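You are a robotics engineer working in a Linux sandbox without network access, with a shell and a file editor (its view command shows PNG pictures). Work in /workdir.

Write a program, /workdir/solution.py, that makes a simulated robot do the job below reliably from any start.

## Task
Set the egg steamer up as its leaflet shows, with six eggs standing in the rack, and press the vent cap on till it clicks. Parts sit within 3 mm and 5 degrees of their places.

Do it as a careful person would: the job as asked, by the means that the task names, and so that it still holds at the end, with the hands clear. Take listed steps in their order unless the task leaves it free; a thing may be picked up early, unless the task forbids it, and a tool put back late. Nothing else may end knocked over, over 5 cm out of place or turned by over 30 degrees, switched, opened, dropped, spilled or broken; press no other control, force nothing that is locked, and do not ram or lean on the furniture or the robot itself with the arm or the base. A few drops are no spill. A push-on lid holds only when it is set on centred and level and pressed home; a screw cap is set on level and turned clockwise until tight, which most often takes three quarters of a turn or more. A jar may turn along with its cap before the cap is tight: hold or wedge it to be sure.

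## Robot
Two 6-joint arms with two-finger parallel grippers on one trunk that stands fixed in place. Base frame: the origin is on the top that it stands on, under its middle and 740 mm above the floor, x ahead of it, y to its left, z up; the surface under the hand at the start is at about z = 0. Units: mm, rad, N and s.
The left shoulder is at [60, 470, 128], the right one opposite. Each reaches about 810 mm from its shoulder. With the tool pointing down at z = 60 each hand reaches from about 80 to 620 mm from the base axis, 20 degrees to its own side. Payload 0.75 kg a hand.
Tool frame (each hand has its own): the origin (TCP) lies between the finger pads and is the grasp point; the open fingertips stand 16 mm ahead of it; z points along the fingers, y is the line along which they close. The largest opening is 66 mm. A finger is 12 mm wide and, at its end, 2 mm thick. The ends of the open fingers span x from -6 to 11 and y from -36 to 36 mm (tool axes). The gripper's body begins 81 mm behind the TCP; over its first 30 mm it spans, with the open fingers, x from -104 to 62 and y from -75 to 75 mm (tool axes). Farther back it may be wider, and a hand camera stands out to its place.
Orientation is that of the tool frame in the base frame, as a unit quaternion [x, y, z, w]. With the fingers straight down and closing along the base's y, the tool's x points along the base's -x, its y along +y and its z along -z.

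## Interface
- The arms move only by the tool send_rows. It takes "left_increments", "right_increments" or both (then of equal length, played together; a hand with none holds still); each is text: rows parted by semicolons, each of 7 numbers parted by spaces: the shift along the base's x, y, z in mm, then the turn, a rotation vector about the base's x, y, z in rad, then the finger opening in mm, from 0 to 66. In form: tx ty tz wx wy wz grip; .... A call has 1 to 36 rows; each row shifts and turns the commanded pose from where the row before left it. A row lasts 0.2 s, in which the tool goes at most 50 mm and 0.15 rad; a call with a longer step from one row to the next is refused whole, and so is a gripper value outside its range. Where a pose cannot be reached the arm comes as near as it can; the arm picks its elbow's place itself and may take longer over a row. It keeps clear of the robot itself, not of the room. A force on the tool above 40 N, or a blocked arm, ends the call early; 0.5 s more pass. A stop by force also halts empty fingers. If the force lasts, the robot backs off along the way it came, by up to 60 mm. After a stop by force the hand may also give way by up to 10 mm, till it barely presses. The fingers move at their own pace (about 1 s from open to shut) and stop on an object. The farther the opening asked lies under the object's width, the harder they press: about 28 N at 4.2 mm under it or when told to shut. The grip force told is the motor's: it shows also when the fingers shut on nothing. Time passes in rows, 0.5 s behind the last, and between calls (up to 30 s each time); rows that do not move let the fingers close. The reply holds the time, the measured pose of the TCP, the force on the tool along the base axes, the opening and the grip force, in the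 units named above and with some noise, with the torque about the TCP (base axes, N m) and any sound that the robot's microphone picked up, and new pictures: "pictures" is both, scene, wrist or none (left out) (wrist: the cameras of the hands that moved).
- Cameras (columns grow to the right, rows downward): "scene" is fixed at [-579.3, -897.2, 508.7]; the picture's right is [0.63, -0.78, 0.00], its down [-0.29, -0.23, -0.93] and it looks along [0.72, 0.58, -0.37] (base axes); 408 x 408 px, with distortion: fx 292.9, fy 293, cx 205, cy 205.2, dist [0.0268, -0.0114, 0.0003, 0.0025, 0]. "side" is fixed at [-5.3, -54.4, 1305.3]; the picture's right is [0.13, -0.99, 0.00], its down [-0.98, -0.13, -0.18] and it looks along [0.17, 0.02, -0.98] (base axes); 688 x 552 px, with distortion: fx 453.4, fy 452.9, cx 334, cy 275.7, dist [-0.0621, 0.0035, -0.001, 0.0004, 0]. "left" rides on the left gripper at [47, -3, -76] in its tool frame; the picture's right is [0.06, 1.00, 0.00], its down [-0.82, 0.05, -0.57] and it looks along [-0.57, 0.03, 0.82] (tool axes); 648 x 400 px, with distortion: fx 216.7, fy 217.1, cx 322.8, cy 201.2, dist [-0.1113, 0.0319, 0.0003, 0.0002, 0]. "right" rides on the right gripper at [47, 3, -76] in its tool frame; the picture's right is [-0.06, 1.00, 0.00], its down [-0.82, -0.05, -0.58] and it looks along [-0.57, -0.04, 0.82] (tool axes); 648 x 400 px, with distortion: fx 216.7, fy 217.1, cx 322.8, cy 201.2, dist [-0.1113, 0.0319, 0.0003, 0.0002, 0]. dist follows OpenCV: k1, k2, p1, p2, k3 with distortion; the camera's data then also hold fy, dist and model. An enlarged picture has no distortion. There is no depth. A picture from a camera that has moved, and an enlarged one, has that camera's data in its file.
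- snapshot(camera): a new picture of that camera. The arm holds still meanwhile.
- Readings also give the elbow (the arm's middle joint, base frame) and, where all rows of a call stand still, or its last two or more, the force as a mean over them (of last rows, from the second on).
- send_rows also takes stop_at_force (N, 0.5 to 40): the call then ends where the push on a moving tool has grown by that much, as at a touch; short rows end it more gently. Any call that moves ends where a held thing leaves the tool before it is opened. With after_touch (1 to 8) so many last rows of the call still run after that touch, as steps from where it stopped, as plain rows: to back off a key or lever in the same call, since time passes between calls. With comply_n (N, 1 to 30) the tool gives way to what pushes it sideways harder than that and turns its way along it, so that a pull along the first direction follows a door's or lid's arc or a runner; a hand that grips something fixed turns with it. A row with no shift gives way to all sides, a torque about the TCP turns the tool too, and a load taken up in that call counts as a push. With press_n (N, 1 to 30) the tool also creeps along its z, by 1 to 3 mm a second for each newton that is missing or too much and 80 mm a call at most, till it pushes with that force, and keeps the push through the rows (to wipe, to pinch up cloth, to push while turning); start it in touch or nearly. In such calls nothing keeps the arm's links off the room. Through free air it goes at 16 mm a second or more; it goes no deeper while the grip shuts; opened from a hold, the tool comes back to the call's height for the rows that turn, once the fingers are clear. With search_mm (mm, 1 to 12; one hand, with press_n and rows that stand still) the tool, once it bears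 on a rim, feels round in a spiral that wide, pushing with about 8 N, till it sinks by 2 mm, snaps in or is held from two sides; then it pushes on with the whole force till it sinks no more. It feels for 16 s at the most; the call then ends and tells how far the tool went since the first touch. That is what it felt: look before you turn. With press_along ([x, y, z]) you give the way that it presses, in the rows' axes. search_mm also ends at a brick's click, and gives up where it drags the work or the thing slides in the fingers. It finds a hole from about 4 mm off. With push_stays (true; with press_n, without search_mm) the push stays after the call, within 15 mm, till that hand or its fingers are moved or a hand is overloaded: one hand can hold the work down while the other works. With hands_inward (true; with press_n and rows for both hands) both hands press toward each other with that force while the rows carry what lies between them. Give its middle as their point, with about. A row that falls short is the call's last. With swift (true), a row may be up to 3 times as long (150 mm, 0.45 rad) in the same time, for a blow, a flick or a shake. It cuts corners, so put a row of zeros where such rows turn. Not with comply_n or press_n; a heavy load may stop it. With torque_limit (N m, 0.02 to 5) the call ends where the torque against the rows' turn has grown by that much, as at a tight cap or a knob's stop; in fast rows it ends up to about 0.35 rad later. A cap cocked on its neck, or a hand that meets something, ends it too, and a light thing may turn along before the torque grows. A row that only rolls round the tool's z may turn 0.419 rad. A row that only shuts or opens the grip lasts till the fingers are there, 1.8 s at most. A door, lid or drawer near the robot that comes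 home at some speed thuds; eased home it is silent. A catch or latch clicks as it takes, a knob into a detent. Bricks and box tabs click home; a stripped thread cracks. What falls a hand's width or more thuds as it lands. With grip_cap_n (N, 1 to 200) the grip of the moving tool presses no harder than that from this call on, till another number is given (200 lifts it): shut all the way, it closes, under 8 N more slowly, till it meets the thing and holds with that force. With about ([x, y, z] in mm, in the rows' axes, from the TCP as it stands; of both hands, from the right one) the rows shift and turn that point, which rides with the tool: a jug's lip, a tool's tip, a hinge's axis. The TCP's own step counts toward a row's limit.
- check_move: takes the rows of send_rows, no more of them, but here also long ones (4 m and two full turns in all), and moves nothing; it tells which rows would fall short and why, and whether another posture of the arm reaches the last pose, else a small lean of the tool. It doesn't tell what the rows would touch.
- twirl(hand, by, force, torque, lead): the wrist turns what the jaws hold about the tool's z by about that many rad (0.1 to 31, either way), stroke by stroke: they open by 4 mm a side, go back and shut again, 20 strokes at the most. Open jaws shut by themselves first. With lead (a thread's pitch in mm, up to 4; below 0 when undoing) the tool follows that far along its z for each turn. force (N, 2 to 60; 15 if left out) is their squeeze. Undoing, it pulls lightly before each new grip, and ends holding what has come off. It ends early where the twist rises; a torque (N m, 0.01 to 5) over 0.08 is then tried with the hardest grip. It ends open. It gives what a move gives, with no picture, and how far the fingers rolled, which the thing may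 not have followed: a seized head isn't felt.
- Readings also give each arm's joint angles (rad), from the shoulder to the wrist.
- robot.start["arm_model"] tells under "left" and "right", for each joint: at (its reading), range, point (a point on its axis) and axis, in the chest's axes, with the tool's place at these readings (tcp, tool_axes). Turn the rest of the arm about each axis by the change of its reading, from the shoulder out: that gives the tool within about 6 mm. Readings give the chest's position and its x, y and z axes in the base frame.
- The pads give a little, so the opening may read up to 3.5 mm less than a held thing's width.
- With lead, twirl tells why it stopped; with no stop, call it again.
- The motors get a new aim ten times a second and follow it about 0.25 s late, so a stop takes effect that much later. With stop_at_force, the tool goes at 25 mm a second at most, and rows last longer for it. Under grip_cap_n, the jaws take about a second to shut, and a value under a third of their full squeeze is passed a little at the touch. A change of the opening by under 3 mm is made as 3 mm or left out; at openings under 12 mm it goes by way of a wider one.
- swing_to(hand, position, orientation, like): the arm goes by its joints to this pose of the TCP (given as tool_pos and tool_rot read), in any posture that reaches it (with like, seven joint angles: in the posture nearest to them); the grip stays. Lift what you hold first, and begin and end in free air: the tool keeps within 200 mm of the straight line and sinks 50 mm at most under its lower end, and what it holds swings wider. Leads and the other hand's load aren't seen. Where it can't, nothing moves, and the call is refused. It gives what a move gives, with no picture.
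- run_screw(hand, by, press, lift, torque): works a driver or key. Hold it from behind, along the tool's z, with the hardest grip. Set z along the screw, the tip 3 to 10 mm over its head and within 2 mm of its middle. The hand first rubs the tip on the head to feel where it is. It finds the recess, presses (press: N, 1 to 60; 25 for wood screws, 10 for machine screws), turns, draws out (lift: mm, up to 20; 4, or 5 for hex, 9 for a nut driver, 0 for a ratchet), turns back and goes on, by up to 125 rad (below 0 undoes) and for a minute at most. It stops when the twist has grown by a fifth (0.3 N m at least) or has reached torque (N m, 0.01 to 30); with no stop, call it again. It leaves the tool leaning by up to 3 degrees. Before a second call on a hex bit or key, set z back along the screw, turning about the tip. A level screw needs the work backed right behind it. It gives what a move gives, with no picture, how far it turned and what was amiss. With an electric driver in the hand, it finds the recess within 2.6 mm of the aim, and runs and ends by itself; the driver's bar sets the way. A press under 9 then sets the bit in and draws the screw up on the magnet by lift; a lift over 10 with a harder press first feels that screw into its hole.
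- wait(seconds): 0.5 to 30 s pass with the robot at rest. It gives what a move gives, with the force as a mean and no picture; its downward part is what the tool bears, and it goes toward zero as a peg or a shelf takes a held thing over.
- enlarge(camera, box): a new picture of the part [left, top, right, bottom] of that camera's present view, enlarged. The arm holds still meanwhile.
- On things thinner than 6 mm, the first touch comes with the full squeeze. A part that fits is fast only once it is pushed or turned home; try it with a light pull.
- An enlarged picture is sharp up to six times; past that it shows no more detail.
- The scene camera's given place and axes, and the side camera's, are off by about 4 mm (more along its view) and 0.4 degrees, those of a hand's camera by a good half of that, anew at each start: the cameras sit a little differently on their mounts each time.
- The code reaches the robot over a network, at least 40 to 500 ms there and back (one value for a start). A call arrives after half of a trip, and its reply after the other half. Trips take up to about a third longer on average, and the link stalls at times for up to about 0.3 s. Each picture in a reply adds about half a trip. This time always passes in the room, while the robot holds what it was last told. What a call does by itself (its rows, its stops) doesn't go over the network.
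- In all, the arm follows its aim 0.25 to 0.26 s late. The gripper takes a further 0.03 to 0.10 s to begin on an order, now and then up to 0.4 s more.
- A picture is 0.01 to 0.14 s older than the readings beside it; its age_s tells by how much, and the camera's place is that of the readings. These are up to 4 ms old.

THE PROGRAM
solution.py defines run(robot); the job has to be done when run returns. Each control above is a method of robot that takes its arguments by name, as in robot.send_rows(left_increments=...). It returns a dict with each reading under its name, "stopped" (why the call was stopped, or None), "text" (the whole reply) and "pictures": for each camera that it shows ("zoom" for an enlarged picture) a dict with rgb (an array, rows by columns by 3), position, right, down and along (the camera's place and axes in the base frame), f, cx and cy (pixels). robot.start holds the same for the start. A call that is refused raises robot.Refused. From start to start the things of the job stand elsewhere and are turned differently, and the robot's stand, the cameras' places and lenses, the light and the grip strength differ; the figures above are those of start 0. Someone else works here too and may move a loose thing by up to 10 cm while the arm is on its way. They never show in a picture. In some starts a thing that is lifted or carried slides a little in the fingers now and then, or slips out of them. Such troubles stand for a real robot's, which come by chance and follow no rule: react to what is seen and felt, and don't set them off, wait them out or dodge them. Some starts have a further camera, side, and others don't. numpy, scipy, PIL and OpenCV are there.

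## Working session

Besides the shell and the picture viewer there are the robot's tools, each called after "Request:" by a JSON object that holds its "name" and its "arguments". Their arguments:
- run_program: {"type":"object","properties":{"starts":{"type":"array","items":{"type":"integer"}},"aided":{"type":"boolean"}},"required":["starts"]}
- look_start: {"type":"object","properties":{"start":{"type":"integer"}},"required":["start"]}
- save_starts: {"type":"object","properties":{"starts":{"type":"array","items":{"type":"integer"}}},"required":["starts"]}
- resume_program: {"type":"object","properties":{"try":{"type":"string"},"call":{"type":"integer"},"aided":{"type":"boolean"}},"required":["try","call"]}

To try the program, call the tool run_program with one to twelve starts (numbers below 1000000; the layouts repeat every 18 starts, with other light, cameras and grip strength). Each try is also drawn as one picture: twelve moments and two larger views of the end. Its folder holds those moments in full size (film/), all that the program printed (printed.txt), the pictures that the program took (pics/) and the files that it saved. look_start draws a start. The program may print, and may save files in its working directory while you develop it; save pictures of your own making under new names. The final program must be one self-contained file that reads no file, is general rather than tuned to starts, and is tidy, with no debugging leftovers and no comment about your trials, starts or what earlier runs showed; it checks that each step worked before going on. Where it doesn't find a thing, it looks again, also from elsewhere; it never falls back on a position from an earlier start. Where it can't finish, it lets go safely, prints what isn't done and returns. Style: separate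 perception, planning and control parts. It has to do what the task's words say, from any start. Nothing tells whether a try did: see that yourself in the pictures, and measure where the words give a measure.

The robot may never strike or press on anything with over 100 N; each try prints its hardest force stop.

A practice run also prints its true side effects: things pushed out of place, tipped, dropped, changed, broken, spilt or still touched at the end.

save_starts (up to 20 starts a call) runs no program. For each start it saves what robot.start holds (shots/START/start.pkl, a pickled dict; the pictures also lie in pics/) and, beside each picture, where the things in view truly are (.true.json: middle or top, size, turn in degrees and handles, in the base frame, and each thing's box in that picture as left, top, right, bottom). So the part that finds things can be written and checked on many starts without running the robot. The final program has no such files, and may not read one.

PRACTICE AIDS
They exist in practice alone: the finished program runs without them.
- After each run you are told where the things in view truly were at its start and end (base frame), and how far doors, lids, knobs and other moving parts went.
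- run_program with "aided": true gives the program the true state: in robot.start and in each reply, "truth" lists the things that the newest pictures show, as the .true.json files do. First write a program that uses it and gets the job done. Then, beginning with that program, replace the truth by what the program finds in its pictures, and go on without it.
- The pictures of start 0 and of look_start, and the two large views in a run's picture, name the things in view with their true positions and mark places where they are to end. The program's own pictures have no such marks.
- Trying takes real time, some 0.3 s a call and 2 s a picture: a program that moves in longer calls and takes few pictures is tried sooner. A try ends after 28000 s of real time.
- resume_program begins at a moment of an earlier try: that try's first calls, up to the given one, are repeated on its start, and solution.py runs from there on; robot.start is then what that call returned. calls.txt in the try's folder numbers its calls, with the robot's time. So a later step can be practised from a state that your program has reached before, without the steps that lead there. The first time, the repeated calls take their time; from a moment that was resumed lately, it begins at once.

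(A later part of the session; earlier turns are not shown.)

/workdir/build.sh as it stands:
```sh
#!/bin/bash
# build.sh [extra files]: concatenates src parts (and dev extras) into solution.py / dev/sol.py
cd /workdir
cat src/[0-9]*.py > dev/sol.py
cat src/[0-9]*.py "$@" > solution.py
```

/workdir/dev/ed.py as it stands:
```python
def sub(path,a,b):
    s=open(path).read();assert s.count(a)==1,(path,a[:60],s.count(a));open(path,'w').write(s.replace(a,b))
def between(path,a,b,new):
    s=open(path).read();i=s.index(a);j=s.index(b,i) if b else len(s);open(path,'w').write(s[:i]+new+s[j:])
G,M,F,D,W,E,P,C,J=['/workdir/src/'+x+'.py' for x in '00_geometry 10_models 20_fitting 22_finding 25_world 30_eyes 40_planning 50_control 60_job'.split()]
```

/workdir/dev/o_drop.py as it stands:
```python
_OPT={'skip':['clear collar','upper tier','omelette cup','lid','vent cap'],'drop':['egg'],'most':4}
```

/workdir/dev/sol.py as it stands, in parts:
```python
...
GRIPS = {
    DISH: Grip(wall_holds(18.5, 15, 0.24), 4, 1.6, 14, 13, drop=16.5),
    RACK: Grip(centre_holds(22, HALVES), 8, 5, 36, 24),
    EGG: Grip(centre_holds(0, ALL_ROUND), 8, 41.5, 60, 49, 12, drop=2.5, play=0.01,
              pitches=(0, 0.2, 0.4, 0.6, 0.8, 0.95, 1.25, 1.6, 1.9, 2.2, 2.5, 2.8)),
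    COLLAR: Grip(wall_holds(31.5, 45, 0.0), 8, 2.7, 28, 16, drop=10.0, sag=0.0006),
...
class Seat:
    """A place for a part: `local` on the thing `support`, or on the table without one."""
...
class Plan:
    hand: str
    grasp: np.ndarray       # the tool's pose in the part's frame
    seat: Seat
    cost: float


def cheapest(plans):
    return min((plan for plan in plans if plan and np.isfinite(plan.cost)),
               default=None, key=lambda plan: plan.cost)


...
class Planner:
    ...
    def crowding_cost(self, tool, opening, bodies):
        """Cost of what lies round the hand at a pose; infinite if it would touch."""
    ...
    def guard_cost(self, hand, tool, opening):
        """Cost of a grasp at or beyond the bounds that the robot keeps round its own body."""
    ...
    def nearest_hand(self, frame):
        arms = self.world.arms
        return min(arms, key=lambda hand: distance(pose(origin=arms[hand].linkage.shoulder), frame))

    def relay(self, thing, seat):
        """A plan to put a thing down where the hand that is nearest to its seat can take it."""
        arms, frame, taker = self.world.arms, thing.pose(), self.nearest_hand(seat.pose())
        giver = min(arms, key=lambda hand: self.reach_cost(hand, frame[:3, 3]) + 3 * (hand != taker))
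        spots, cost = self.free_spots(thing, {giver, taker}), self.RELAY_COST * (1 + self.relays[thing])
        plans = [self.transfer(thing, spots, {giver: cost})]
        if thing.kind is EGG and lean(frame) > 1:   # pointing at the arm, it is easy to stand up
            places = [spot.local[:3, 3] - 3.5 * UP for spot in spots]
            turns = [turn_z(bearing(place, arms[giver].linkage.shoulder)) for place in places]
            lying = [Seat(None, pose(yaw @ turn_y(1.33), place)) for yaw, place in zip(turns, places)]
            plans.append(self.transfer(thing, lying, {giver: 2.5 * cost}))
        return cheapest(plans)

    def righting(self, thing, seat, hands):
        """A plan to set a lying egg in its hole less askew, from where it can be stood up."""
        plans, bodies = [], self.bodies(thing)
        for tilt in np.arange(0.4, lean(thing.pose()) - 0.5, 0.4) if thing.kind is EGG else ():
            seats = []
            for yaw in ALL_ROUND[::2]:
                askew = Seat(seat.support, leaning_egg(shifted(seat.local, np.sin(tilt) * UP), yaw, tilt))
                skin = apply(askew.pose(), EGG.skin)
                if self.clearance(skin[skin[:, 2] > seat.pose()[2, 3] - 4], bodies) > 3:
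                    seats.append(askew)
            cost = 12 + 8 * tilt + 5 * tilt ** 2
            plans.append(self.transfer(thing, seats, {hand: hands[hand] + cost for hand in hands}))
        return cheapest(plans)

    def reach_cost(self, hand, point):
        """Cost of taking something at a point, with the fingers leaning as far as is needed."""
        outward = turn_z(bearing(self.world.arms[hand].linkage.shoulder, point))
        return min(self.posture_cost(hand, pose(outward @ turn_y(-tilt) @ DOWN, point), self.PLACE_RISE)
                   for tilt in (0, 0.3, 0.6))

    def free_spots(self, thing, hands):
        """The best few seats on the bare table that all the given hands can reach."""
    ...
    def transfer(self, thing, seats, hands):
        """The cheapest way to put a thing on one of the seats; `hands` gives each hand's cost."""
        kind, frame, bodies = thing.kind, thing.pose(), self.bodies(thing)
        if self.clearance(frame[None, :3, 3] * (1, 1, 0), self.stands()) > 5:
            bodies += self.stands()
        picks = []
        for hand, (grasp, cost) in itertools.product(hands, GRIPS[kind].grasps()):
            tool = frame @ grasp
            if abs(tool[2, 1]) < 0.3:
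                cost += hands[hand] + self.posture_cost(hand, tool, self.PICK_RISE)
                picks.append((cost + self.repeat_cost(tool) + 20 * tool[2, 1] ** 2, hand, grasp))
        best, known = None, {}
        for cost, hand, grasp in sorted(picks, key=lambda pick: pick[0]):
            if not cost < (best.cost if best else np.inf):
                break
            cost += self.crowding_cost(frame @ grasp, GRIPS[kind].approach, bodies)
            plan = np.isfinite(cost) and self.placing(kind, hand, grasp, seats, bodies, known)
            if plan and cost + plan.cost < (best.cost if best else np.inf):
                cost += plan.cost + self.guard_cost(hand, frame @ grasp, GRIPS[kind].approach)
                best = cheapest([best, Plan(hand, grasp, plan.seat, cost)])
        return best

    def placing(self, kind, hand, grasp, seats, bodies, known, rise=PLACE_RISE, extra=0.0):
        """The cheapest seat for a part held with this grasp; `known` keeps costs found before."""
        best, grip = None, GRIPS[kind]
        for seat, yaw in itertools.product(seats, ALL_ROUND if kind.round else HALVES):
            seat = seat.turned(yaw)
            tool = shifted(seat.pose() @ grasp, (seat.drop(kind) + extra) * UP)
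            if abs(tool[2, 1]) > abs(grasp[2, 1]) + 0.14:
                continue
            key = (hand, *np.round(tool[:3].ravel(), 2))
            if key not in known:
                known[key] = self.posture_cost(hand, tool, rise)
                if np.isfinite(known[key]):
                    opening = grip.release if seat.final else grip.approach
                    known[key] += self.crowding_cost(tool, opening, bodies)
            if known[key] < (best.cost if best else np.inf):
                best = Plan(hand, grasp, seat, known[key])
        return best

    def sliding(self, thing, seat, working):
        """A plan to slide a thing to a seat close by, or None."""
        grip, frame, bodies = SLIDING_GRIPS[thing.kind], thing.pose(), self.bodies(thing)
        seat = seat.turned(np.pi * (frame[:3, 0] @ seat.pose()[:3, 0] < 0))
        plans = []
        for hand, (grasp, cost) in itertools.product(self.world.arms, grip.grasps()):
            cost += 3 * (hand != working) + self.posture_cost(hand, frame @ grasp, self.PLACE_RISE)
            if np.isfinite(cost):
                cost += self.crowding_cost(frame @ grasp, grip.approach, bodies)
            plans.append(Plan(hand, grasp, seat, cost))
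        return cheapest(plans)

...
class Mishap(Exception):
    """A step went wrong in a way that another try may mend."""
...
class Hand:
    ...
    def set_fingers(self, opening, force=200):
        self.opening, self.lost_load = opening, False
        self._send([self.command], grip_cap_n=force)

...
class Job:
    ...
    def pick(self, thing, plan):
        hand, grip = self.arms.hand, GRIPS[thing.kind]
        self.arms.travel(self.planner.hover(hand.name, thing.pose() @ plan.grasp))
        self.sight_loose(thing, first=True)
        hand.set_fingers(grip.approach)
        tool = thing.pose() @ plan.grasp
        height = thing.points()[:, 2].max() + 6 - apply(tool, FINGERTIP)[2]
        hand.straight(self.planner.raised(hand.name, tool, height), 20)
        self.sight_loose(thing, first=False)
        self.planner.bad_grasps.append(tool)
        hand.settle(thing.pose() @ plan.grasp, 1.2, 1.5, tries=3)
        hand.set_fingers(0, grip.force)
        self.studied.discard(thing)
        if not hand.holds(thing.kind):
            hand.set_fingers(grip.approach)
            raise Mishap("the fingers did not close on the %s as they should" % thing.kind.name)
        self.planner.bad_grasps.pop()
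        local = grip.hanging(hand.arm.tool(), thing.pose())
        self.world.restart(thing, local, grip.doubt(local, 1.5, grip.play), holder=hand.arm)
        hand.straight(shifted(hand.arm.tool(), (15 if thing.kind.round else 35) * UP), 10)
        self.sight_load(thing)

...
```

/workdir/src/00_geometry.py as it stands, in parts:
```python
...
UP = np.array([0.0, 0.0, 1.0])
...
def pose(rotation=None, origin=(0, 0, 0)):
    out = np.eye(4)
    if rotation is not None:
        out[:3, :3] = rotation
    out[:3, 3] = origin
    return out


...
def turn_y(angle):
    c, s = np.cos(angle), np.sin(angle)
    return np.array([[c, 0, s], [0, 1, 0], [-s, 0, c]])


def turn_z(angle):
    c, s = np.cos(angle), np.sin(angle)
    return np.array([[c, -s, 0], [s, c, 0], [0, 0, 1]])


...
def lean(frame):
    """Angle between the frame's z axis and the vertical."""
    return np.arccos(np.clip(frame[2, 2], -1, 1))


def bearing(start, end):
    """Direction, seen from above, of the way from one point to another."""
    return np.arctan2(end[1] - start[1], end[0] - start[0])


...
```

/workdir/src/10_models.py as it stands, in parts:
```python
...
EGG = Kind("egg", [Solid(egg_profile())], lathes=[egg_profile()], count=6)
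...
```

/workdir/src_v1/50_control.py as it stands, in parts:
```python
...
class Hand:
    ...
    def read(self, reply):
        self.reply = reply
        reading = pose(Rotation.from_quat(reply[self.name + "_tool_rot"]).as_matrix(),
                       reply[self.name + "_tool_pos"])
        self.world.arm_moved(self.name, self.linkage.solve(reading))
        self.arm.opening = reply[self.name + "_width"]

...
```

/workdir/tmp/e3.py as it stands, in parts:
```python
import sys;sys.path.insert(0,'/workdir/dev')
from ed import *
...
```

```bash
cd /workdir; cat > tmp/e4.py <<'EOF'
import sys;sys.path.insert(0,'/workdir/dev')
from ed import *
sub(P,'''    seat: Seat
    cost: float
''','''    seat: Seat
    cost: float
    opening: float = None   # of the fingers on their way to the part
''')
between(P,'    def relay(self','    def righting','''    def relay(self, thing, seat):
        """A plan to put a thing down where the hand that is nearest to its seat can take it."""
        arms, frame, taker = self.world.arms, thing.pose(), self.nearest_hand(seat.pose())
        for giver in sorted(arms, key=lambda hand: self.reach_cost(hand, frame[:3, 3]) + 3 * (hand != taker)):
            spots, cost = self.free_spots(thing, {giver, taker}), self.RELAY_COST * (1 + self.relays[thing])
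            plans = [self.transfer(thing, spots, {giver: cost})]
            if thing.kind is EGG and lean(frame) > 1:   # pointing at the arm, it is easy to stand up
                places = [spot.local[:3, 3] - 3.5 * UP for spot in spots]
                turns = [turn_z(bearing(place, arms[giver].linkage.shoulder)) for place in places]
                lying = [Seat(None, pose(yaw @ turn_y(1.33), place)) for yaw, place in zip(turns, places)]
                plans.append(self.transfer(thing, lying, {giver: 2.5 * cost}))
            if cheapest(plans):
                break
        return cheapest(plans)

''')
sub(P,'''            cost += self.crowding_cost(frame @ grasp, GRIPS[kind].approach, bodies)
            plan = np.isfinite(cost) and self.placing(kind, hand, grasp, seats, bodies, known)
            if plan and cost + plan.cost < (best.cost if best else np.inf):
                cost += plan.cost + self.guard_cost(hand, frame @ grasp, GRIPS[kind].approach)
                best = cheapest([best, Plan(hand, grasp, plan.seat, cost)])
        return best
''','''            crowding, opening = self.approaching(GRIPS[kind], frame @ grasp, bodies)
            plan = np.isfinite(crowding) and self.placing(kind, hand, grasp, seats, bodies, known)
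            if plan and cost + crowding + plan.cost < (best.cost if best else np.inf):
                cost += crowding + plan.cost + self.guard_cost(hand, frame @ grasp, opening)
                best = cheapest([best, Plan(hand, grasp, plan.seat, cost, opening)])
        return best

    def approaching(self, grip, tool, bodies):
        """(cost, opening) for coming down to a grasp; the fingers are narrowed where it is tight."""
        cost = self.crowding_cost(tool, grip.approach, bodies)
        if cost < 7:
            return cost, grip.approach
        narrow = (grip.approach + 2 * grip.release) / 3
        return min((cost, grip.approach), (3 + self.crowding_cost(tool, narrow, bodies), narrow))
''')
sub(P,'''                if np.isfinite(known[key]):
                    opening = grip.release if seat.final else grip.approach
                    known[key] += self.crowding_cost(tool, opening, bodies)
''','''                if np.isfinite(known[key]):
                    opening = grip.release if seat.final else grip.approach
                    known[key] += self.crowding_cost(tool, opening, bodies)
''')
sub(P,'''            plans.append(Plan(hand, grasp, seat, cost))''','''            plans.append(Plan(hand, grasp, seat, cost, grip.approach))''')
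sub(J,'''        hand.set_fingers(grip.approach)
        tool = thing.pose() @ plan.grasp''','''        hand.set_fingers(plan.opening)
        tool = thing.pose() @ plan.grasp''')
sub(J,'''            hand.set_fingers(grip.approach)
            raise Mishap("the fingers did''','''            hand.set_fingers(plan.opening)
            raise Mishap("the fingers did''')
sub(J,'''            hand.set_fingers(grip.approach)
            self.sight_steamer''','''            hand.set_fingers(plan.opening)
            self.sight_steamer''')
EOF
python tmp/e4.py; ./build.sh; cd dev; (python simright.py 1 0 1 2 4 5 6 7 8 > ../tmp/s1.txt 2>&1 & python simright.py 2 9 10 11 13 9 11 9 11 > ../tmp/s2.txt 2>&1; wait); cat ../tmp/s1.txt ../tmp/s2.txt
```

```text
0 2 hole 170 [r c67 0.8>0.6] 92 [r c40 0.0>0.8] 46 [r c19 0.0>0.8] 8s
0 3 [126. -29.] 119 [r c50 0.2>0.7] 69 [r c29 0.2>0.9] 4s
0 0 [161. -21.] 110 [r c49 0.3>0.3 RELAY] 76 [r c27 0.5>0.8] 6s
0 0 [142.  42.] 79 [r c29 0.6>0.8] 4s
1 2 hole 170 [l c65 0.5>0.9] 92 [l c41 0.0>0.8] 46 [l c19 0.0>0.8] 10s
1 2 [362. 318.] 108 [l c39 0.9>0.9] 3s
1 2 [399. 330.] 111 [l c40 1.0>0.9] 3s
1 3 [341. 234.] 85 [l c28 0.7>0.8] 4s
2 3 hole 170 [r c68 0.5>0.9] 92 [r c41 0.0>0.8] 46 [r c19 0.0>0.8] 13s
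2 4 [411. 101.] 82 [l c37 0.2>0.9] 23 [r c14 0.0>0.4] 3s
2 5 [328. 123.] 96 [l c39 0.4>0.4] 46 [r c22 0.0>0.8] 3s
2 5 [296.  10.] 120 [l c44 0.5>0.4] 69 [r c33 0.2>0.9] 6s
4 5 hole 170 [l c69 0.5>0.5] 115 [r c50 0.1>0.7] 69 [r c32 0.3>0.9] 18s
4 0 [319. 158.] 113 [l c50 0.4>0.3 RELAY] 76 [l c38 0.4>0.5] 23 [l c14 0.2>0.2] 6s
4 5 [366. 305.] 75 [l c26 0.7>0.6] 4s
4 4 [334. 219.] 93 [l c31 0.8>0.8] 2s
5 1 hole 170 [l c79 0.5>0.1] 138 NOPLAN 8s
5 2 [325. 173.] 122 [l c45 0.2>0.7] 69 [l c29 0.2>0.9] 4s
5 2 [367. 245.] 95 [l c32 0.7>0.9] 2s
5 3 [409. 203.] 88 [l c30 0.6>0.9] 3s
6 4 hole 170 [l c66 0.5>0.9] 92 [l c40 0.0>0.8] 46 [l c19 0.0>0.8] 10s
6 4 [515. 374.] 106 [l c40 0.3>0.4] 69 [l c29 0.2>0.9] 4s
6 5 [432. 145.] 111 [l c44 0.3>0.4] 69 [r c32 0.2>0.9] 4s
6 3 [361. 128.] 92 [l c32 0.8>0.8] 3s
7 4 hole 170 [r c70 0.5>0.9] 92 [r c40 0.0>0.8] 46 [r c19 0.0>0.8] 12s
7 5 [526. 256.] 110 [l c48 0.3>0.4] 69 [r c32 0.4>0.8] 5s
7 3 [468. 124.] 94 [l c32 0.8>0.8] 3s
7 4 [476. 230.] 91 [l c31 0.8>0.8] 3s
8 4 hole 170 [r c67 0.8>0.6] 92 [r c40 0.0>0.8] 46 [r c19 0.0>0.8] 10s
8 4 [354. 241.] 109 [l c42 0.3>0.4] 69 [r c31 0.2>0.9] 4s
8 5 [335. 160.] 99 [l c37 0.5>0.5] 46 [l c19 0.0>0.8] 3s
8 5 [386. 293.] 106 [l c37 0.9>0.9] 3s
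9 5 hole 170 [l c68 0.5>0.5] 115 [l c51 0.1>0.7] 69 [l c39 0.3>0.6] 23 [l c15 0.2>0.2] 15s
9 1 [157. 167.] 77 [l c47 0.5>0.5] 23 [l c14 0.2>0.2] 3s
9 5 [ 38. 288.] 96 [l c38 0.7>0.1] 46 [l c20 0.2>0.6] 4s
9 5 [149. 279.] 106 [l c41 0.2>0.4] 69 [l c39 0.2>0.6] 23 [l c15 0.2>0.2] 7s
10 4 hole 170 [l c68 0.5>0.9] 92 [l c41 0.0>0.8] 46 [l c20 0.0>0.8] 17s
10 2 [308. 239.] 81 [l c26 0.6>0.8] 3s
10 5 [376. 526.] 74 [l c26 0.7>0.6] 4s
10 3 [401.  58.] 94 [l c41 0.5>0.4] 46 [l c21 0.2>0.6] 3s
11 0 hole 170 [l c79 0.5>0.1] 138 NOPLAN 12s
11 4 [357. 282.] 112 [l c43 0.3>0.4] 69 [l c30 0.2>0.9] 6s
11 3 [333. 163.] 120 [l c43 0.5>0.4] 69 [l c30 0.2>0.9] 6s
11 0 [333. 321.] 92 [l c35 0.8>0.8] 3s
13 5 hole 170 [l c63 0.8>0.6] 92 [r c46 0.4>0.4] 46 [r c19 0.0>0.8] 10s
13 3 [286.  21.] 98 [l c38 0.1>0.4] 69 [r c33 0.2>0.9] 4s
13 4 [320. -43.] 82 [l c31 0.7>0.8] 3s
13 0 [306.  30.] 84 [l c29 0.9>0.6] 2s
9 3 hole 170 [l c67 0.8>0.6] 92 [r c43 0.0>0.8] 46 [r c19 0.0>0.8] 12s
9 2 [211. 248.] 81 [l c26 0.6>0.8] 2s
9 4 [139. 219.] 84 [l c29 0.5>0.9] 2s
9 5 [127. 258.] 90 [l c31 1.0>0.6] 2s
11 5 hole 170 [r c67 0.8>0.6] 92 [r c40 0.0>0.8] 46 [r c19 0.0>0.8] 10s
11 5 [321.  98.] 83 [l c30 0.8>0.6] 3s
11 3 [332. 251.] 87 [l c28 0.7>0.8] 3s
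11 1 [324. 218.] 109 [l c49 0.9>0.5] 23 [l c15 0.0>0.4] 4s
9 3 hole 170 [r c69 0.8>0.6] 92 [r c40 0.0>0.8] 46 [r c19 0.0>0.8] 14s
9 1 [ 87. 271.] 110 [l c49 0.3>0.3 RELAY] 76 [l c38 0.4>0.5] 23 [l c14 0.2>0.2] 6s
9 1 [ 47. 159.] 117 [l c52 0.4>0.3 RELAY] 76 [l c34 0.6>0.8] 4s
9 1 [ 90. 296.] 84 [l c46 0.1>0.3 RELAY] 76 [l c38 0.4>0.5] 23 [l c14 0.2>0.2] 4s
11 1 hole 170 [r c83 0.6>0.1] 138 NOPLAN 9s
11 2 [342. 243.] 118 [l c43 0.5>0.4] 69 [l c31 0.2>0.9] 5s
11 5 [258. 146.] 108 [l c46 0.3>0.4] 69 [r c30 0.6>0.6] 9s
11 2 [404. 289.] 79 [l c25 0.6>0.8] 3s
```

```bash
cd /workdir; echo "_OPT={'skip':['clear collar','upper tier','omelette cup','lid','vent cap'],'drop':['egg'],'most':3,'seed':5}" > dev/o_drop.py; ./build.sh dev/o_drop.py dev/hook.py; python -c "
import ast;ast.parse(open('solution.py').read())"
```

```text
(no output)
```

Request:
{"name": "run_program", "arguments": {"starts": [1,9,11,3], "aided": true}}

```text
start 1: the program ran to its end; ended at 1607 s after 585 calls; force stops 0; side effects: none; picture: runs/036_start1/film.png
truly, at the start (base frame, mm): steamer base middle [237.0, 14.0, 26.0], turned -92.0 degrees; water dish middle [286.0, 246.0, 10.0], turned -92.0 degrees; egg rack middle [425.0, 235.0, 17.0], turned -92.0 degrees; clear collar middle [223.0, -231.0, 30.0], turned -88.0 degrees; upper tier middle [406.0, -229.0, 18.0], turned -78.0 degrees; omelette cup middle [181.0, -395.0, 13.0], turned -82.0 degrees; omelette cup middle [466.0, -451.0, 13.0], turned 142.0 degrees; steamer lid middle [438.0, 12.0, 32.0], turned -78.0 degrees; white egg middle [284.0, 448.0, 36.0], turned 4.0 degrees; white egg middle [38.0, 164.0, 28.0], turned 124.0 degrees; white egg middle [553.0, 410.0, 28.0], turned 1.0 degrees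; white egg middle [116.0, 298.0, 28.0], turned -125.0 degrees; white egg middle [348.0, 394.0, 36.0], turned 4.0 degrees; white egg middle [407.0, 399.0, 36.0], turned 4.0 degrees; vent cap middle [360.0, -440.0, 8.0], turned -170.0 degrees; steamer leaflet middle [637.0, 4.0, 133.0], turned -90.0 degrees
truly, at the end (base frame, mm): steamer base middle [237.0, 14.0, 26.0], turned -92.0 degrees; water dish middle [239.0, 14.0, 31.0], turned -92.0 degrees; egg rack middle [238.0, 15.0, 60.0], turned -92.0 degrees; clear collar middle [223.0, -231.0, 30.0], turned -88.0 degrees; upper tier middle [406.0, -229.0, 18.0], turned -78.0 degrees; omelette cup middle [181.0, -395.0, 13.0], turned -82.0 degrees; omelette cup middle [466.0, -451.0, 13.0], turned 142.0 degrees; steamer lid middle [438.0, 12.0, 32.0], turned -78.0 degrees; white egg middle [212.0, 75.0, 63.0], turned -107.0 degrees; white egg middle [267.0, 13.0, 63.0], turned -21.0 degrees; white egg middle [209.0, 16.0, 62.0], turned 149.0 degrees; white egg middle [207.0, -43.0, 62.0], turned -153.0 degrees; white egg middle [269.0, 73.0, 62.0], turned 29.0 degrees; white egg middle [265.0, -46.0, 62.0], turned -2.0 degrees; vent cap middle [360.0, -440.0, 8.0], turned -170.0 degrees; whipper bowl middle [280.0, 695.0, 38.0], turned -90.0 degrees
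Trying again, as the test let go.
Trying again, as the test let go.
Trying again, as the test let go.
Trying again, as the egg was not plainly standing where it was seen.
Trying again, as the egg was not plainly standing where it was seen.
Trying again, as the egg was not plainly standing where it was seen.
Trying again, as the egg was not plainly standing where it was seen.
The steamer is set up and its vent cap has clicked.
cpu 637 t 1607 calls 585

start 9: the program ran to its end; ended at 2388 s after 990 calls; force stops 0; side effects: none; picture: runs/036_start9/film.png
truly, at the start (base frame, mm): steamer base middle [193.0, 57.0, 26.0], turned 176.0 degrees; water dish middle [228.0, 263.0, 10.0], turned -93.0 degrees; egg rack middle [384.0, 267.0, 17.0], turned -91.0 degrees; clear collar middle [128.0, -211.0, 30.0], turned 16.0 degrees; upper tier middle [385.0, -211.0, 18.0], turned -92.0 degrees; omelette cup middle [187.0, -373.0, 13.0], turned 17.0 degrees; omelette cup middle [255.0, -486.0, 13.0], turned -93.0 degrees; steamer lid middle [410.0, 27.0, 32.0], turned -91.0 degrees; white egg middle [14.0, 330.0, 28.0], turned -162.0 degrees; white egg middle [255.0, 518.0, 36.0], turned 7.0 degrees; white egg middle [313.0, 526.0, 36.0], turned 7.0 degrees; white egg middle [16.0, 180.0, 28.0], turned -110.0 degrees; white egg middle [573.0, 422.0, 28.0], turned 42.0 degrees; white egg middle [94.0, 281.0, 28.0], turned 92.0 degrees; vent cap middle [354.0, -414.0, 8.0], turned 31.0 degrees; wooden egg stand middle [259.0, 490.0, 11.0], turned 7.0 degrees
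truly, at the end (base frame, mm): steamer base middle [188.0, 45.0, 26.0], turned -176.0 degrees; water dish middle [187.0, 42.0, 31.0], turned 4.0 degrees; egg rack middle [187.0, 44.0, 60.0], turned 4.0 degrees; clear collar middle [128.0, -211.0, 30.0], turned 16.0 degrees; upper tier middle [385.0, -211.0, 18.0], turned -92.0 degrees; omelette cup middle [187.0, -373.0, 13.0], turned 17.0 degrees; omelette cup middle [255.0, -486.0, 13.0], turned -93.0 degrees; steamer lid middle [410.0, 27.0, 32.0], turned -91.0 degrees; white egg middle [244.0, 78.0, 63.0], turned 81.0 degrees; white egg middle [130.0, 11.0, 61.0], turned 154.0 degrees; white egg middle [99.0, 663.0, 22.0], turned -9.0 degrees; white egg middle [248.0, 20.0, 61.0], turned -56.0 degrees; white egg middle [189.0, 15.0, 63.0], turned 106.0 degrees; white egg middle [126.0, 68.0, 62.0], turned 87.0 degrees; vent cap middle [354.0, -414.0, 8.0], turned 31.0 degrees; whipper bowl middle [230.0, 745.0, 38.0], turned -90.0 degrees
Trying again, as the test let go.
Trying again, as the egg was not plainly standing where it was seen.
Trying again, as the egg could not be brought over its place.
Trying again, as the test let go.
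Trying again, as the test let go.
Trying again, as the egg was not plainly standing where it was seen.
Trying again, as the egg was not plainly standing where it was seen.
Trying again, as the steamer is not where it was.
Trying again, as the egg was not plainly standing where it was seen.
Trying again, as the egg was not plainly standing where it was seen.
Trying again, as the egg was not plainly standing where it was seen.
Trying again, as the egg was not plainly standing where it was seen.
Trying again, as the egg was not plainly standing where it was seen.
Trying again, as the egg could not be brought over its place.
Trying again, as the egg is not in its place.
Trying again, as the egg is not in its place.
Trying again, as the egg was not plainly standing where it was seen.
Trying again, as the egg was not plainly standing where it was seen.
Trying again, as the egg was not plainly standing where it was seen.
Trying again, as the egg was not plainly standing where it was seen.
Trying again, as the egg was not plainly standing where it was seen.
Trying again, as the egg was not plainly standing where it was seen.
Trying again, as the egg was not plainly standing where it was seen.
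Trying again, as the egg was not plainly standing where it was seen.
Stopped, as the egg could not be set in its place. Not done: egg.
cpu 675 t 2388 calls 990

start 11: the program ran to its end; ended at 3554 s after 1430 calls; force stops 0; side effects: steamer egg0 broken; steamer egg3 broken; picture: runs/036_start11/film.png
truly, at the start (base frame, mm): steamer base middle [240.0, -23.0, 26.0], turned -114.0 degrees; water dish middle [194.0, 244.0, 10.0], turned -18.0 degrees; egg rack middle [416.0, 228.0, 17.0], turned -97.0 degrees; clear collar middle [211.0, -290.0, 30.0], turned -54.0 degrees; upper tier middle [445.0, -240.0, 18.0], turned -89.0 degrees; omelette cup middle [433.0, -397.0, 13.0], turned -68.0 degrees; omelette cup middle [206.0, -501.0, 13.0], turned -21.0 degrees; steamer lid middle [451.0, 12.0, 32.0], turned -89.0 degrees; white egg middle [270.0, 444.0, 36.0], turned 2.0 degrees; white egg middle [329.0, 446.0, 36.0], turned 2.0 degrees; white egg middle [509.0, 428.0, 28.0], turned -44.0 degrees; white egg middle [48.0, 282.0, 28.0], turned 89.0 degrees; white egg middle [331.0, 388.0, 36.0], turned 2.0 degrees; white egg middle [390.0, 391.0, 36.0], turned 2.0 degrees; vent cap middle [347.0, -491.0, 8.0], turned 124.0 degrees; steamer leaflet middle [638.0, -97.0, 133.0], turned -90.0 degrees
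truly, at the end (base frame, mm): steamer base middle [240.0, -23.0, 26.0], turned -114.0 degrees; water dish middle [242.0, -24.0, 31.0], turned -114.0 degrees; egg rack middle [242.0, -24.0, 60.0], turned -114.0 degrees; clear collar middle [211.0, -290.0, 30.0], turned -54.0 degrees; upper tier middle [445.0, -240.0, 18.0], turned -89.0 degrees; omelette cup middle [433.0, -397.0, 13.0], turned -68.0 degrees; omelette cup middle [206.0, -501.0, 13.0], turned -21.0 degrees; steamer lid middle [451.0, 12.0, 32.0], turned -89.0 degrees; white egg middle [-8550.0, 650.0, -60740.0], turned -35.0 degrees; white egg middle [244.0, -89.0, 62.0], turned -90.0 degrees; white egg middle [268.0, -36.0, 63.0], turned -129.0 degrees; white egg middle [-8550.0, 3650.0, -60740.0], turned 102.0 degrees; white egg middle [191.0, -66.0, 61.0], turned -114.0 degrees; white egg middle [292.0, 18.0, 62.0], turned -87.0 degrees; vent cap middle [347.0, -491.0, 8.0], turned 124.0 degrees; whipper bowl middle [280.0, 695.0, 38.0], turned -90.0 degrees
Trying again, as the test let go.
Trying again, as the test let go.
Trying again, as the test let go.
Trying again, as the egg was not plainly standing where it was seen.
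Trying again, as the egg was not plainly standing where it was seen.
Trying again, as the egg was not plainly standing where it was seen.
Trying again, as the egg was not plainly standing where it was seen.
Trying again, as the right hand was stopped in row 6 (right hand): the held thing left the tool; the commanded pose is now the measured one.
Trying again, as the egg was not plainly standing where it was seen.
Trying again, as the egg was not plainly standing where it was seen.
Trying again, as the right hand was stopped in row 10 (right hand): the held thing left the tool; the commanded pose is now the measured one.
Trying again, as the egg was not plainly standing where it was seen.
Trying again, as the egg was not plainly standing where it was seen.
Trying again, as the egg was not plainly standing where it was seen.
Trying again, as the egg is not in its place.
Stopped, as no egg was found. Not done: egg, egg.
cpu 1593 t 3554 calls 1430

start 3: the program ran to its end; ended at 924 s after 352 calls; force stops 0; side effects: none; picture: runs/036_start3/film.png
truly, at the start (base frame, mm): steamer base middle [283.0, 0.0, 26.0], turned -90.0 degrees; water dish middle [260.0, 190.0, 10.0], turned 178.0 degrees; egg rack middle [446.0, 257.0, 17.0], turned -91.0 degrees; clear collar middle [248.0, -240.0, 30.0], turned 74.0 degrees; upper tier middle [434.0, -246.0, 18.0], turned -89.0 degrees; omelette cup middle [107.0, -337.0, 13.0], turned 95.0 degrees; omelette cup middle [313.0, -444.0, 13.0], turned 70.0 degrees; steamer lid middle [455.0, 0.0, 32.0], turned -90.0 degrees; white egg middle [295.0, 464.0, 36.0], turned 2.0 degrees; white egg middle [354.0, 466.0, 36.0], turned 2.0 degrees; white egg middle [529.0, 426.0, 28.0], turned -26.0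 degrees; white egg middle [279.0, 294.0, 28.0], turned 87.0 degrees; white egg middle [105.0, 274.0, 28.0], turned -37.0 degrees; white egg middle [201.0, 298.0, 28.0], turned -159.0 degrees; vent cap middle [300.0, -523.0, 8.0], turned -33.0 degrees; steamer leaflet middle [639.0, 0.0, 133.0], turned -90.0 degrees
truly, at the end (base frame, mm): steamer base middle [283.0, 0.0, 26.0], turned -90.0 degrees; water dish middle [285.0, 1.0, 31.0], turned -90.0 degrees; egg rack middle [284.0, 1.0, 60.0], turned -90.0 degrees; clear collar middle [248.0, -240.0, 30.0], turned 74.0 degrees; upper tier middle [434.0, -246.0, 18.0], turned -89.0 degrees; omelette cup middle [107.0, -337.0, 13.0], turned 95.0 degrees; omelette cup middle [313.0, -444.0, 13.0], turned 70.0 degrees; steamer lid middle [455.0, 0.0, 32.0], turned -90.0 degrees; white egg middle [313.0, 1.0, 63.0], turned -43.0 degrees; white egg middle [255.0, 1.0, 63.0], turned -50.0 degrees; white egg middle [254.0, 60.0, 63.0], turned 49.0 degrees; white egg middle [313.0, 60.0, 63.0], turned 41.0 degrees; white egg middle [313.0, -58.0, 63.0], turned 14.0 degrees; white egg middle [255.0, -58.0, 61.0], turned 150.0 degrees; vent cap middle [300.0, -523.0, 8.0], turned -33.0 degrees; whipper bowl middle [280.0, 695.0, 38.0], turned -90.0 degrees
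Trying again, as the test let go.
Trying again, as the test let go.
Trying again, as the test let go.
Trying again, as the egg was not plainly standing where it was seen.
The steamer is set up and its vent cap has clicked.
cpu 205 t 924 calls 352
```

```bash
cd /workdir; grep -E "PLAN|Trying|OFF|STANCE|DROP|ADJUST|REPLY|SEATED" runs/036_start9/dev.txt | cut -c1-150 | sed -n 5,200p
```

```text
  67| 155  PLAN egg [ 17. 180.  27.] left cost 3.2 tilt 0.00 
  77| 177  DROP egg row 20 of 29 [137.  45. 100.] None
  77| 177 Trying again, as the test let go.
  91| 187  PLAN egg [115.  67.  69.] left cost 37.4 tilt 0.40 
  97| 214  STANCE loose [115.  68.  69.]  | err [1.3 0.6 0.2] lean 91 true tilt 91 yawerr 0.0
  97| 214 Trying again, as the egg was not plainly standing where it was seen.
 106| 219  PLAN egg [115.  68.  69.] left cost 38.6 tilt 0.43 
 141| 295 Trying again, as the egg could not be brought over its place.
 151| 312  PLAN egg [ 96. 281.  27.] left cost 3.2 tilt 0.00 
 172| 364  STANCE seated [139.  83.  60.]  | err [ 1.6  0.4 -0.5] lean 2 true tilt 1 yawerr 0.0
 174| 368  SEATED egg [-0.3 -0.1  1.2] [0.3 1.5] lean 1.1 yaw 0.0
 174| 368  ADJUST egg rack [-2.3  3.9 43.2]
 186| 395  SEATED egg rack [-0.6  0.4  0.2] [0.7 0.3] lean 0.1 yaw 0.0
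 192| 395  PLAN egg [ 16. 330.  27.] left cost 5.7 tilt 0.00 
 203| 420  DROP egg row 6 of 35 [ 73. 232.  43.] None
 203| 420 Trying again, as the test let go.
 213| 431  PLAN egg [255. 519.  31.] left cost 5.3 tilt 0.00 
 236| 508  STANCE seated [133.  30.  60.]  | err [1.2 0.2 0.6] lean 2 true tilt 1 yawerr 0.0
 238| 512  SEATED egg [-0.2 -0.3  1. ] [0.3 1.1] lean 0.3 yaw 0.0
 238| 512  PLAN egg [314. 527.  31.] left cost 4.1 tilt 0.00 
 248| 539  DROP egg row 12 of 48 [314. 332.  42.] None
 248| 539 Trying again, as the test let go.
 257| 552  PLAN egg [ 71. 251.  22.] left cost 40.4 tilt 0.87 
 265| 603  STANCE loose [ 71. 251.  23.]  | err [ 0.6 -0.9  0.1] lean 106 true tilt 105 yawerr 0.0
 265| 603 Trying again, as the egg was not plainly standing where it was seen.
 266| 607  PLAN egg [315. 349.  24.] left cost 42.8 tilt 0.95 
 274| 650  STANCE loose [315. 349.  21.]  | err [ 1.8  0.7 -0.1] lean 93 true tilt 96 yawerr 0.0
 274| 650 Trying again, as the egg was not plainly standing where it was seen.
 275| 654  PLAN egg [315. 349.  21.] left cost 39.4 tilt 0.83 
 306| 734 Trying again, as the steamer is not where it was.
 318| 758  PLAN egg [260. 289.  23.] left cost 45.0 tilt 0.28 
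 324| 791  STANCE loose [260. 289.  22.]  | err [ 2.7 -0.7 -1.3] lean 113 true tilt 105 yawerr 0.0
 324| 791 Trying again, as the egg was not plainly standing where it was seen.
 325| 795  PLAN egg [222. 198.  23.] left cost 45.5 tilt 0.06 RELAY [325. 350.  22.]
 331| 821  STANCE loose [221. 198.  20.]  | err [ 2.2  0.3 -1.4] lean 101 true tilt 99 yawerr 0.0
 331| 821 Trying again, as the egg was not plainly standing where it was seen.
 332| 825  PLAN egg [221. 198.  20.] left cost 46.7 tilt 0.16 RELAY [325. 350.  22.]
 349| 862  PLAN egg [325. 350.  22.] left cost 37.2 tilt 0.58 
 355| 891  STANCE loose [313. 356.  22.]  | err [ 1.1  1.2 -0.5] lean 107 true tilt 106 yawerr 0.0
 355| 891 Trying again, as the egg was not plainly standing where it was seen.
 356| 895  PLAN egg [ 71. 251.  23.] left cost 48.0 tilt 0.27 RELAY [100. 275.  22.]
 381| 940  PLAN egg [100. 275.  22.] left cost 40.5 tilt 0.38 
 388| 975  STANCE loose [ 97. 293.  23.]  | err [ 1.4 -0.9 -0.3] lean 109 true tilt 109 yawerr 0.0
 388| 975 Trying again, as the egg was not plainly standing where it was seen.
 389| 979  PLAN egg [260. 289.  22.] left cost 50.5 tilt 0.37 RELAY [250. 300.  22.]
 412|1025  PLAN egg [250. 300.  22.] left cost 36.2 tilt 0.58 
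 418|1052  STANCE loose [241. 306.  22.]  | err [ 1.4 -0.5  0.6] lean 98 true tilt 98 yawerr 0.0
 418|1052 Trying again, as the egg was not plainly standing where it was seen.
 419|1056  PLAN egg [241. 306.  22.] left cost 49.0 tilt 0.47 
 459|1146 Trying again, as the egg could not be brought over its place.
 594|1472  PLAN egg [573. 424.  25.] left cost 10.9 tilt 0.00 
 618|1543  STANCE seated [189.  18.  60.]  | err [ 1.2  0.3 -0.7] lean 1 true tilt 1 yawerr 0.0
 620|1547  SEATED egg [ 0.2 -0.1  1.6] [0.2 1.7] lean 0.5 yaw 0.0
 620|1547  ADJUST egg rack [ 1.6 -4.4 43.3]
 634|1578  SEATED egg rack [ 0.2 -0.4  0.2] [0.5 0.4] lean 0.1 yaw 0.0
 640|1578  PLAN egg [313. 356.  22.] left cost 40.6 tilt 0.27 
 661|1637  STANCE seated [248.  19.  62.]  | err [ 1.8  0.4 -0. ] lean 67 true tilt 68 yawerr 0.0
 663|1641  OFF egg [ 1.8 -0.2  3.6] [ 1.9 28.7] lean 67.5 yaw 0.0
 663|1641 Trying again, as the egg is not in its place.
 664|1645  PLAN egg [248.  19.  62.] left cost 21.9 tilt 0.58 
 686|1698  STANCE seated [250.  20.  59.]  | err [ 1.7  0.7 -0.6] lean 2 true tilt 1 yawerr 0.0
 688|1702  SEATED egg [ 0.4 -0.5  0.8] [0.6 1.3] lean 1.2 yaw 0.0
 694|1702  PLAN egg [ 97. 293.  23.] left cost 42.7 tilt 0.30 
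 717|1764  STANCE seated [245.  77.  62.]  | err [ 1.7  0.3 -0.3] lean 74 true tilt 73 yawerr 0.0
 719|1769  OFF egg [1.3 0.5 3.5] [ 1.4 30.9] lean 74.0 yaw 0.0
 719|1769 Trying again, as the egg is not in its place.
 720|1773  PLAN egg [245.  77.  62.] left cost 26.1 tilt 0.50 
 742|1832  STANCE seated [245.  78.  60.]  | err [ 0.7  0.2 -0.4] lean 3 true tilt 2 yawerr 0.0
 744|1838  SEATED egg [ 0.4 -0.2  1.4] [0.4 1.8] lean 1.3 yaw 0.0
 753|1846  PLAN egg [ 96. 212.  23.] left cost 46.6 tilt 0.07 RELAY [100. 675.  22.]
 759|1886  STANCE loose [ 96. 211.  22.]  | err [ 1.6 -1.  -0.4] lean 92 true tilt 91 yawerr 0.0
 759|1886 Trying again, as the egg was not plainly standing where it was seen.
 762|1890  PLAN egg [ 96. 211.  22.] left cost 46.3 tilt 0.04 RELAY [100. 675.  22.]
 784|1929  PLAN egg [100. 675.  22.] left cost 59.6 tilt 0.58 RELAY [100.  675.   25.5]
 791|1961  STANCE loose [ 98. 667.  23.]  | err [0.3 2.4 1.4] lean 100 true tilt 99 yawerr 0.0
 791|1961 Trying again, as the egg was not plainly standing where it was seen.
 792|1965  PLAN egg [ 98. 667.  23.] left cost 86.5 tilt 0.15 RELAY [100. 675.  22.]
 814|2000  PLAN egg [100. 675.  22.] left cost 75.6 tilt 0.58 RELAY [100.  675.   25.5]
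 821|2028  STANCE loose [ 99. 669.  22.]  | err [-0.3  1.7  0.1] lean 93 true tilt 92 yawerr 0.0
 821|2028 Trying again, as the egg was not plainly standing where it was seen.
 822|2031  PLAN egg [ 99. 669.  22.] left cost 125.4 tilt 0.05 RELAY [100. 675.  22.]
 843|2061  PLAN egg [100. 675.  22.] left cost 91.6 tilt 0.58 RELAY [100.  675.   25.5]
 850|2089  STANCE loose [ 97. 665.  23.]  | err [-0.5  2.4  0.4] lean 106 true tilt 104 yawerr 0.0
 850|2089 Trying again, as the egg was not plainly standing where it was seen.
 851|2093  PLAN egg [ 97. 665.  23.] left cost 168.7 tilt 0.26 RELAY [100. 675.  22.]
 872|2124  PLAN egg [100. 675.  22.] left cost 107.6 tilt 0.58 RELAY [100.  675.   25.5]
 879|2152  STANCE loose [102. 666.  22.]  | err [0.3 2.4 0.2] lean 100 true tilt 99 yawerr 0.0
 879|2152 Trying again, as the egg was not plainly standing where it was seen.
 880|2156  PLAN egg [102. 666.  22.] left cost 206.5 tilt 0.15 RELAY [100. 675.  22.]
 901|2187  PLAN egg [100. 675.  22.] left cost 123.6 tilt 0.58 RELAY [100.  675.   25.5]
 908|2215  STANCE loose [ 99. 669.  22.]  | err [ 0.9  1.5 -0.3] lean 92 true tilt 91 yawerr 0.0
 908|2215 Trying again, as the egg was not plainly standing where it was seen.
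 909|2218  PLAN egg [ 99. 669.  22.] left cost 245.6 tilt 0.06 RELAY [100. 675.  22.]
 933|2256  PLAN egg [100. 675.  22.] left cost 139.6 tilt 0.58 RELAY [100.  675.   25.5]
 940|2283  STANCE loose [ 96. 662.  23.]  | err [-0.5  2.9  0.2] lean 109 true tilt 109 yawerr 0.0
 940|2283 Trying again, as the egg was not plainly standing where it was seen.
 941|2287  PLAN egg [ 96. 662.  23.] left cost 289.9 tilt 0.33 RELAY [100. 675.  22.]
 962|2319  PLAN egg [100. 675.  22.] left cost 155.6 tilt 0.58 RELAY [100.  675.   25.5]
 969|2346  STANCE loose [100. 665.  22.]  | err [-0.1  2.3  0.4] lean 100 true tilt 99 yawerr 0.0
 969|2346 Trying again, as the egg was not plainly standing where it was seen.
 970|2349  PLAN egg [100. 665.  22.] left cost 326.6 tilt 0.15 RELAY [100. 675.  22.]
```

```bash
cd /workdir; grep -E "PLAN|Trying|OFF|STANCE|DROP|ADJUST|REPLY|LOW" runs/036_start11/dev.txt | cut -c1-190 | sed -n 12,90p
```

```text
 256| 635     LOW egg 0.2s len 522 stand 35 35 35 32 17 17 17 17 17 17 17 17 17 17 25 48 65 65 65 65 65 65 65 65 69 69
 257| 643  DROP egg row 29 of 77 [339. 174.  42.] None
 257| 643 Trying again, as the test let go.
 266| 655  PLAN egg [324. 448.  28.] left cost 8.6 tilt 0.20 
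 277| 688     LOW egg 0.2s len 587 stand 42 35 35 35 35 35 30 17 17 17 17 17 17 17 17 17 45 61 65 65 65 65 65 68 68 65 65 68 68
 290| 726  STANCE seated [237. -89.  60.]  | err [-7.   0.2  0.7] lean 1 true tilt 1 yawerr 0.0
 292| 731  PLAN egg [265. 446.  28.] left cost 6.8 tilt 0.00 
 302| 752     LOW egg 0.2s len 512 stand 35 35 35 35 35 35 30 17 17 17 17 17 17 17 17 23 48 65 65 65 65 65 65 65 78 85
 303| 757  DROP egg row 14 of 43 [240. 219.  42.] None
 303| 757 Trying again, as the test let go.
 311| 770  PLAN egg [501. 426.  26.] left cost 4.7 tilt 0.00 
 320| 800     LOW egg 0.2s len 532 stand 81 50 17 17 17 17 17 17 17 17 17 17 17 17 17 17 24 25 23 54 65 65 65 65 70 78 59
 340| 857  STANCE seated [260. -33.  61.]  | err [-6.6  0.5  0. ] lean 1 true tilt 1 yawerr 0.0
 342| 861  PLAN egg [407. 700.  21.] left cost 30.8 tilt 0.52 
 348| 896  STANCE loose None None
 348| 896 Trying again, as the egg was not plainly standing where it was seen.
 355| 902  PLAN egg [434. 674.  20.] left cost 6.8 tilt 0.00 
 361| 938  STANCE loose None None
 361| 938 Trying again, as the egg was not plainly standing where it was seen.
 367| 950  PLAN egg [429. 679.  21.] left cost 6.6 tilt 0.00 
 373| 990  STANCE loose None None
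 373| 990 Trying again, as the egg was not plainly standing where it was seen.
 514|1344  PLAN egg [234. 231.  23.] right cost 33.6 tilt 0.89 
 526|1392  STANCE loose [232. 231.  24.]  | err [-8.4 -0.1  1.4] lean 96 true tilt 95 yawerr 0.0
 526|1392 Trying again, as the egg was not plainly standing where it was seen.
 527|1397  PLAN egg [232. 231.  24.] right cost 33.0 tilt 0.87 
 536|1420     LOW egg 0.2s len 245 stand 105 105 105 105 105 105 105 105 102 87 87 87 88 88 59
 537|1424    REPLY stopped in row 6 (right hand): the held thing left the tool; the commanded pose is now the measured one {'stopped in row 6 (right hand)': 'the held thing left the tool; th
 537|1424 Trying again, as the right hand was stopped in row 6 (right hand): the held thing left the tool; the commanded pose is now the measured one.
 687|1782  PLAN egg [233. 230.  28.] right cost 36.8 tilt 1.00 
 693|1815  STANCE loose None None
 693|1815 Trying again, as the egg was not plainly standing where it was seen.
 844|2154  PLAN egg [233. 229.  23.] right cost 36.8 tilt 0.99 
 850|2183  STANCE loose [233. 229.  24.]  | err [-8.4 -0.2  2.7] lean 100 true tilt 99 yawerr 0.0
 850|2183 Trying again, as the egg was not plainly standing where it was seen.
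 851|2187  PLAN egg [233. 229.  24.] right cost 35.9 tilt 0.95 
 861|2210     LOW egg 0.1s len 246 stand 104 104 104 102 102 102 102 102 100 86 86 86 89 89 59
 862|2214    REPLY stopped in row 10 (right hand): the held thing left the tool; the commanded pose is now the measured one {'heard': 'crash', 'stopped in row 10 (right hand)': 'the held thi
 862|2214 Trying again, as the right hand was stopped in row 10 (right hand): the held thing left the tool; the commanded pose is now the measured one.
1012|2526  PLAN egg [489. 513.  17.] left cost 21.5 tilt 0.40 
1019|2563  STANCE loose None None
1019|2563 Trying again, as the egg was not plainly standing where it was seen.
1169|2935  PLAN egg [317. 155.  22.] right cost 45.8 tilt 0.54 
1175|2968  STANCE loose [314. 155.  24.]  | err [-8.2 -0.4  1.1] lean 107 true tilt 107 yawerr 0.0
1175|2968 Trying again, as the egg was not plainly standing where it was seen.
1176|2972  PLAN egg [314. 155.  24.] left cost 49.4 tilt 0.28 RELAY [175. 125.  22.]
1187|3002     LOW egg 0.2s len 155 stand 13 13 13 13 13 13 13 27 27 34 36
1196|3023  PLAN egg [175. 125.  22.] left cost 28.5 tilt 0.38 
1202|3045  STANCE loose [170. 131.  22.]  | err [-6.2 -0.6  0.6] lean 89 true tilt 88 yawerr 0.0
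1202|3045 Trying again, as the egg was not plainly standing where it was seen.
1203|3049  PLAN egg [170. 131.  22.] left cost 35.8 tilt 0.31 
1213|3068     LOW egg 0.2s len 161 stand 51 51 61 63 63 63 63 63 64 64 71
1235|3130  STANCE seated [283.  22.  61.]  | err [-7.1 -0.1  0. ] lean 52 true tilt 51 yawerr 0.0
1237|3134  OFF egg [-1.3  1.3  3.1] [ 1.8 22.4] lean 51.4 yaw 0.0
1237|3134 Trying again, as the egg is not in its place.
1238|3138  ADJUST egg rack [ 3.8  1.  43. ]
1255|3176  PLAN egg [283.  22.  61.] left cost 17.0 tilt 0.50 
1264|3193     LOW egg 0.1s len 2 stand 73 73 73 73 59
1277|3227  STANCE seated [285.  19.  60.]  | err [-7.1  1.4  0.2] lean 2 true tilt 1 yawerr 0.0
```

```bash
cd /workdir; for r in runs/036* runs/032*; do echo $r $(ls --time-style=+%T -ltr $r/pics | sed -n '2p;$p' | awk '{print $6}') $(stat -c %y $r/dev.txt | cut -c12-19) $(tail -1 $r/dev.txt); done; nproc; uptime; grep -E "PLAN|Trying|OFF|STANCE|DROP|ADJUST|REPLY|LOW" runs/036_start11/dev.txt | cut -c1-190 | sed -n 1,12p
```

```text
runs/036_start1 00:00:00 00:00:00 23:12:28 585|1607 cpu 637 t 1607 calls 585
runs/036_start11 00:00:00 00:00:00 00:12:47 1430|3554 cpu 1593 t 3554 calls 1430
runs/036_start3 00:00:00 00:00:00 22:48:10 352| 924 cpu 205 t 924 calls 352
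runs/036_start9 00:00:00 00:00:00 23:35:29 990|2388 cpu 675 t 2388 calls 990
runs/032_start11 00:00:00 00:00:00 19:49:07 526|1202 cpu 450 t 1202 calls 526
runs/032_start12 00:00:00 00:00:00 19:33:26 386| 776 cpu 117 t 776 calls 386
runs/032_start14 00:00:00 00:00:00 19:42:53 469| 978 cpu 146 t 978 calls 469
runs/032_start15 00:00:00 00:00:00 19:45:06 468|1091 cpu 165 t 1091 calls 468
runs/032_start16 00:00:00 00:00:00 19:48:27 525|1184 cpu 144 t 1184 calls 525
runs/032_start17 00:00:00 00:00:00 19:37:40 425| 884 cpu 122 t 884 calls 425
2
 00:16:52 up 15:15,  0 users,  load average: 0.00, 0.11, 0.20
  44| 122  PLAN water dish [187. 243.  -0.] left cost 14.4 tilt 0.24 
  72| 186  PLAN egg rack [410. 229.   0.] left cost 1.9 tilt 0.00 
  93| 229  PLAN egg [ 41. 281.  27.] left cost 4.6 tilt 0.00 
 103| 248     LOW egg 0.1s len 428 stand 81 58 37 17 17 17 17 17 17 17 17 19 45 65 65 65 65 71 75 75 78 75 60
 104| 252    REPLY None {'heard': 'crash'} [-1.8, 4.8, -1.0] [0.0, -1.1, 0.7]
 104| 252  DROP egg row 10 of 42 [108. 251.  44.] crash
 104| 252 Trying again, as the test let go.
 219| 536  PLAN egg [326. 389.  28.] left cost 6.7 tilt 0.00 
 229| 564     LOW egg 0.2s len 484 stand 35 35 35 35 17 17 17 17 17 17 17 17 17 23 54 65 65 65 65 67 75 75 78 75 59
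 245| 611  STANCE seated [185. -65.  59.]  | err [-6.1  0.6 -0.7] lean 1 true tilt 1 yawerr 0.0
 247| 615  PLAN egg [386. 392.  28.] left cost 8.0 tilt 0.20 
 256| 635     LOW egg 0.2s len 522 stand 35 35 35 32 17 17 17 17 17 17 17 17 17 17 25 48 65 65 65 65 65 65 65 65 69 69
```

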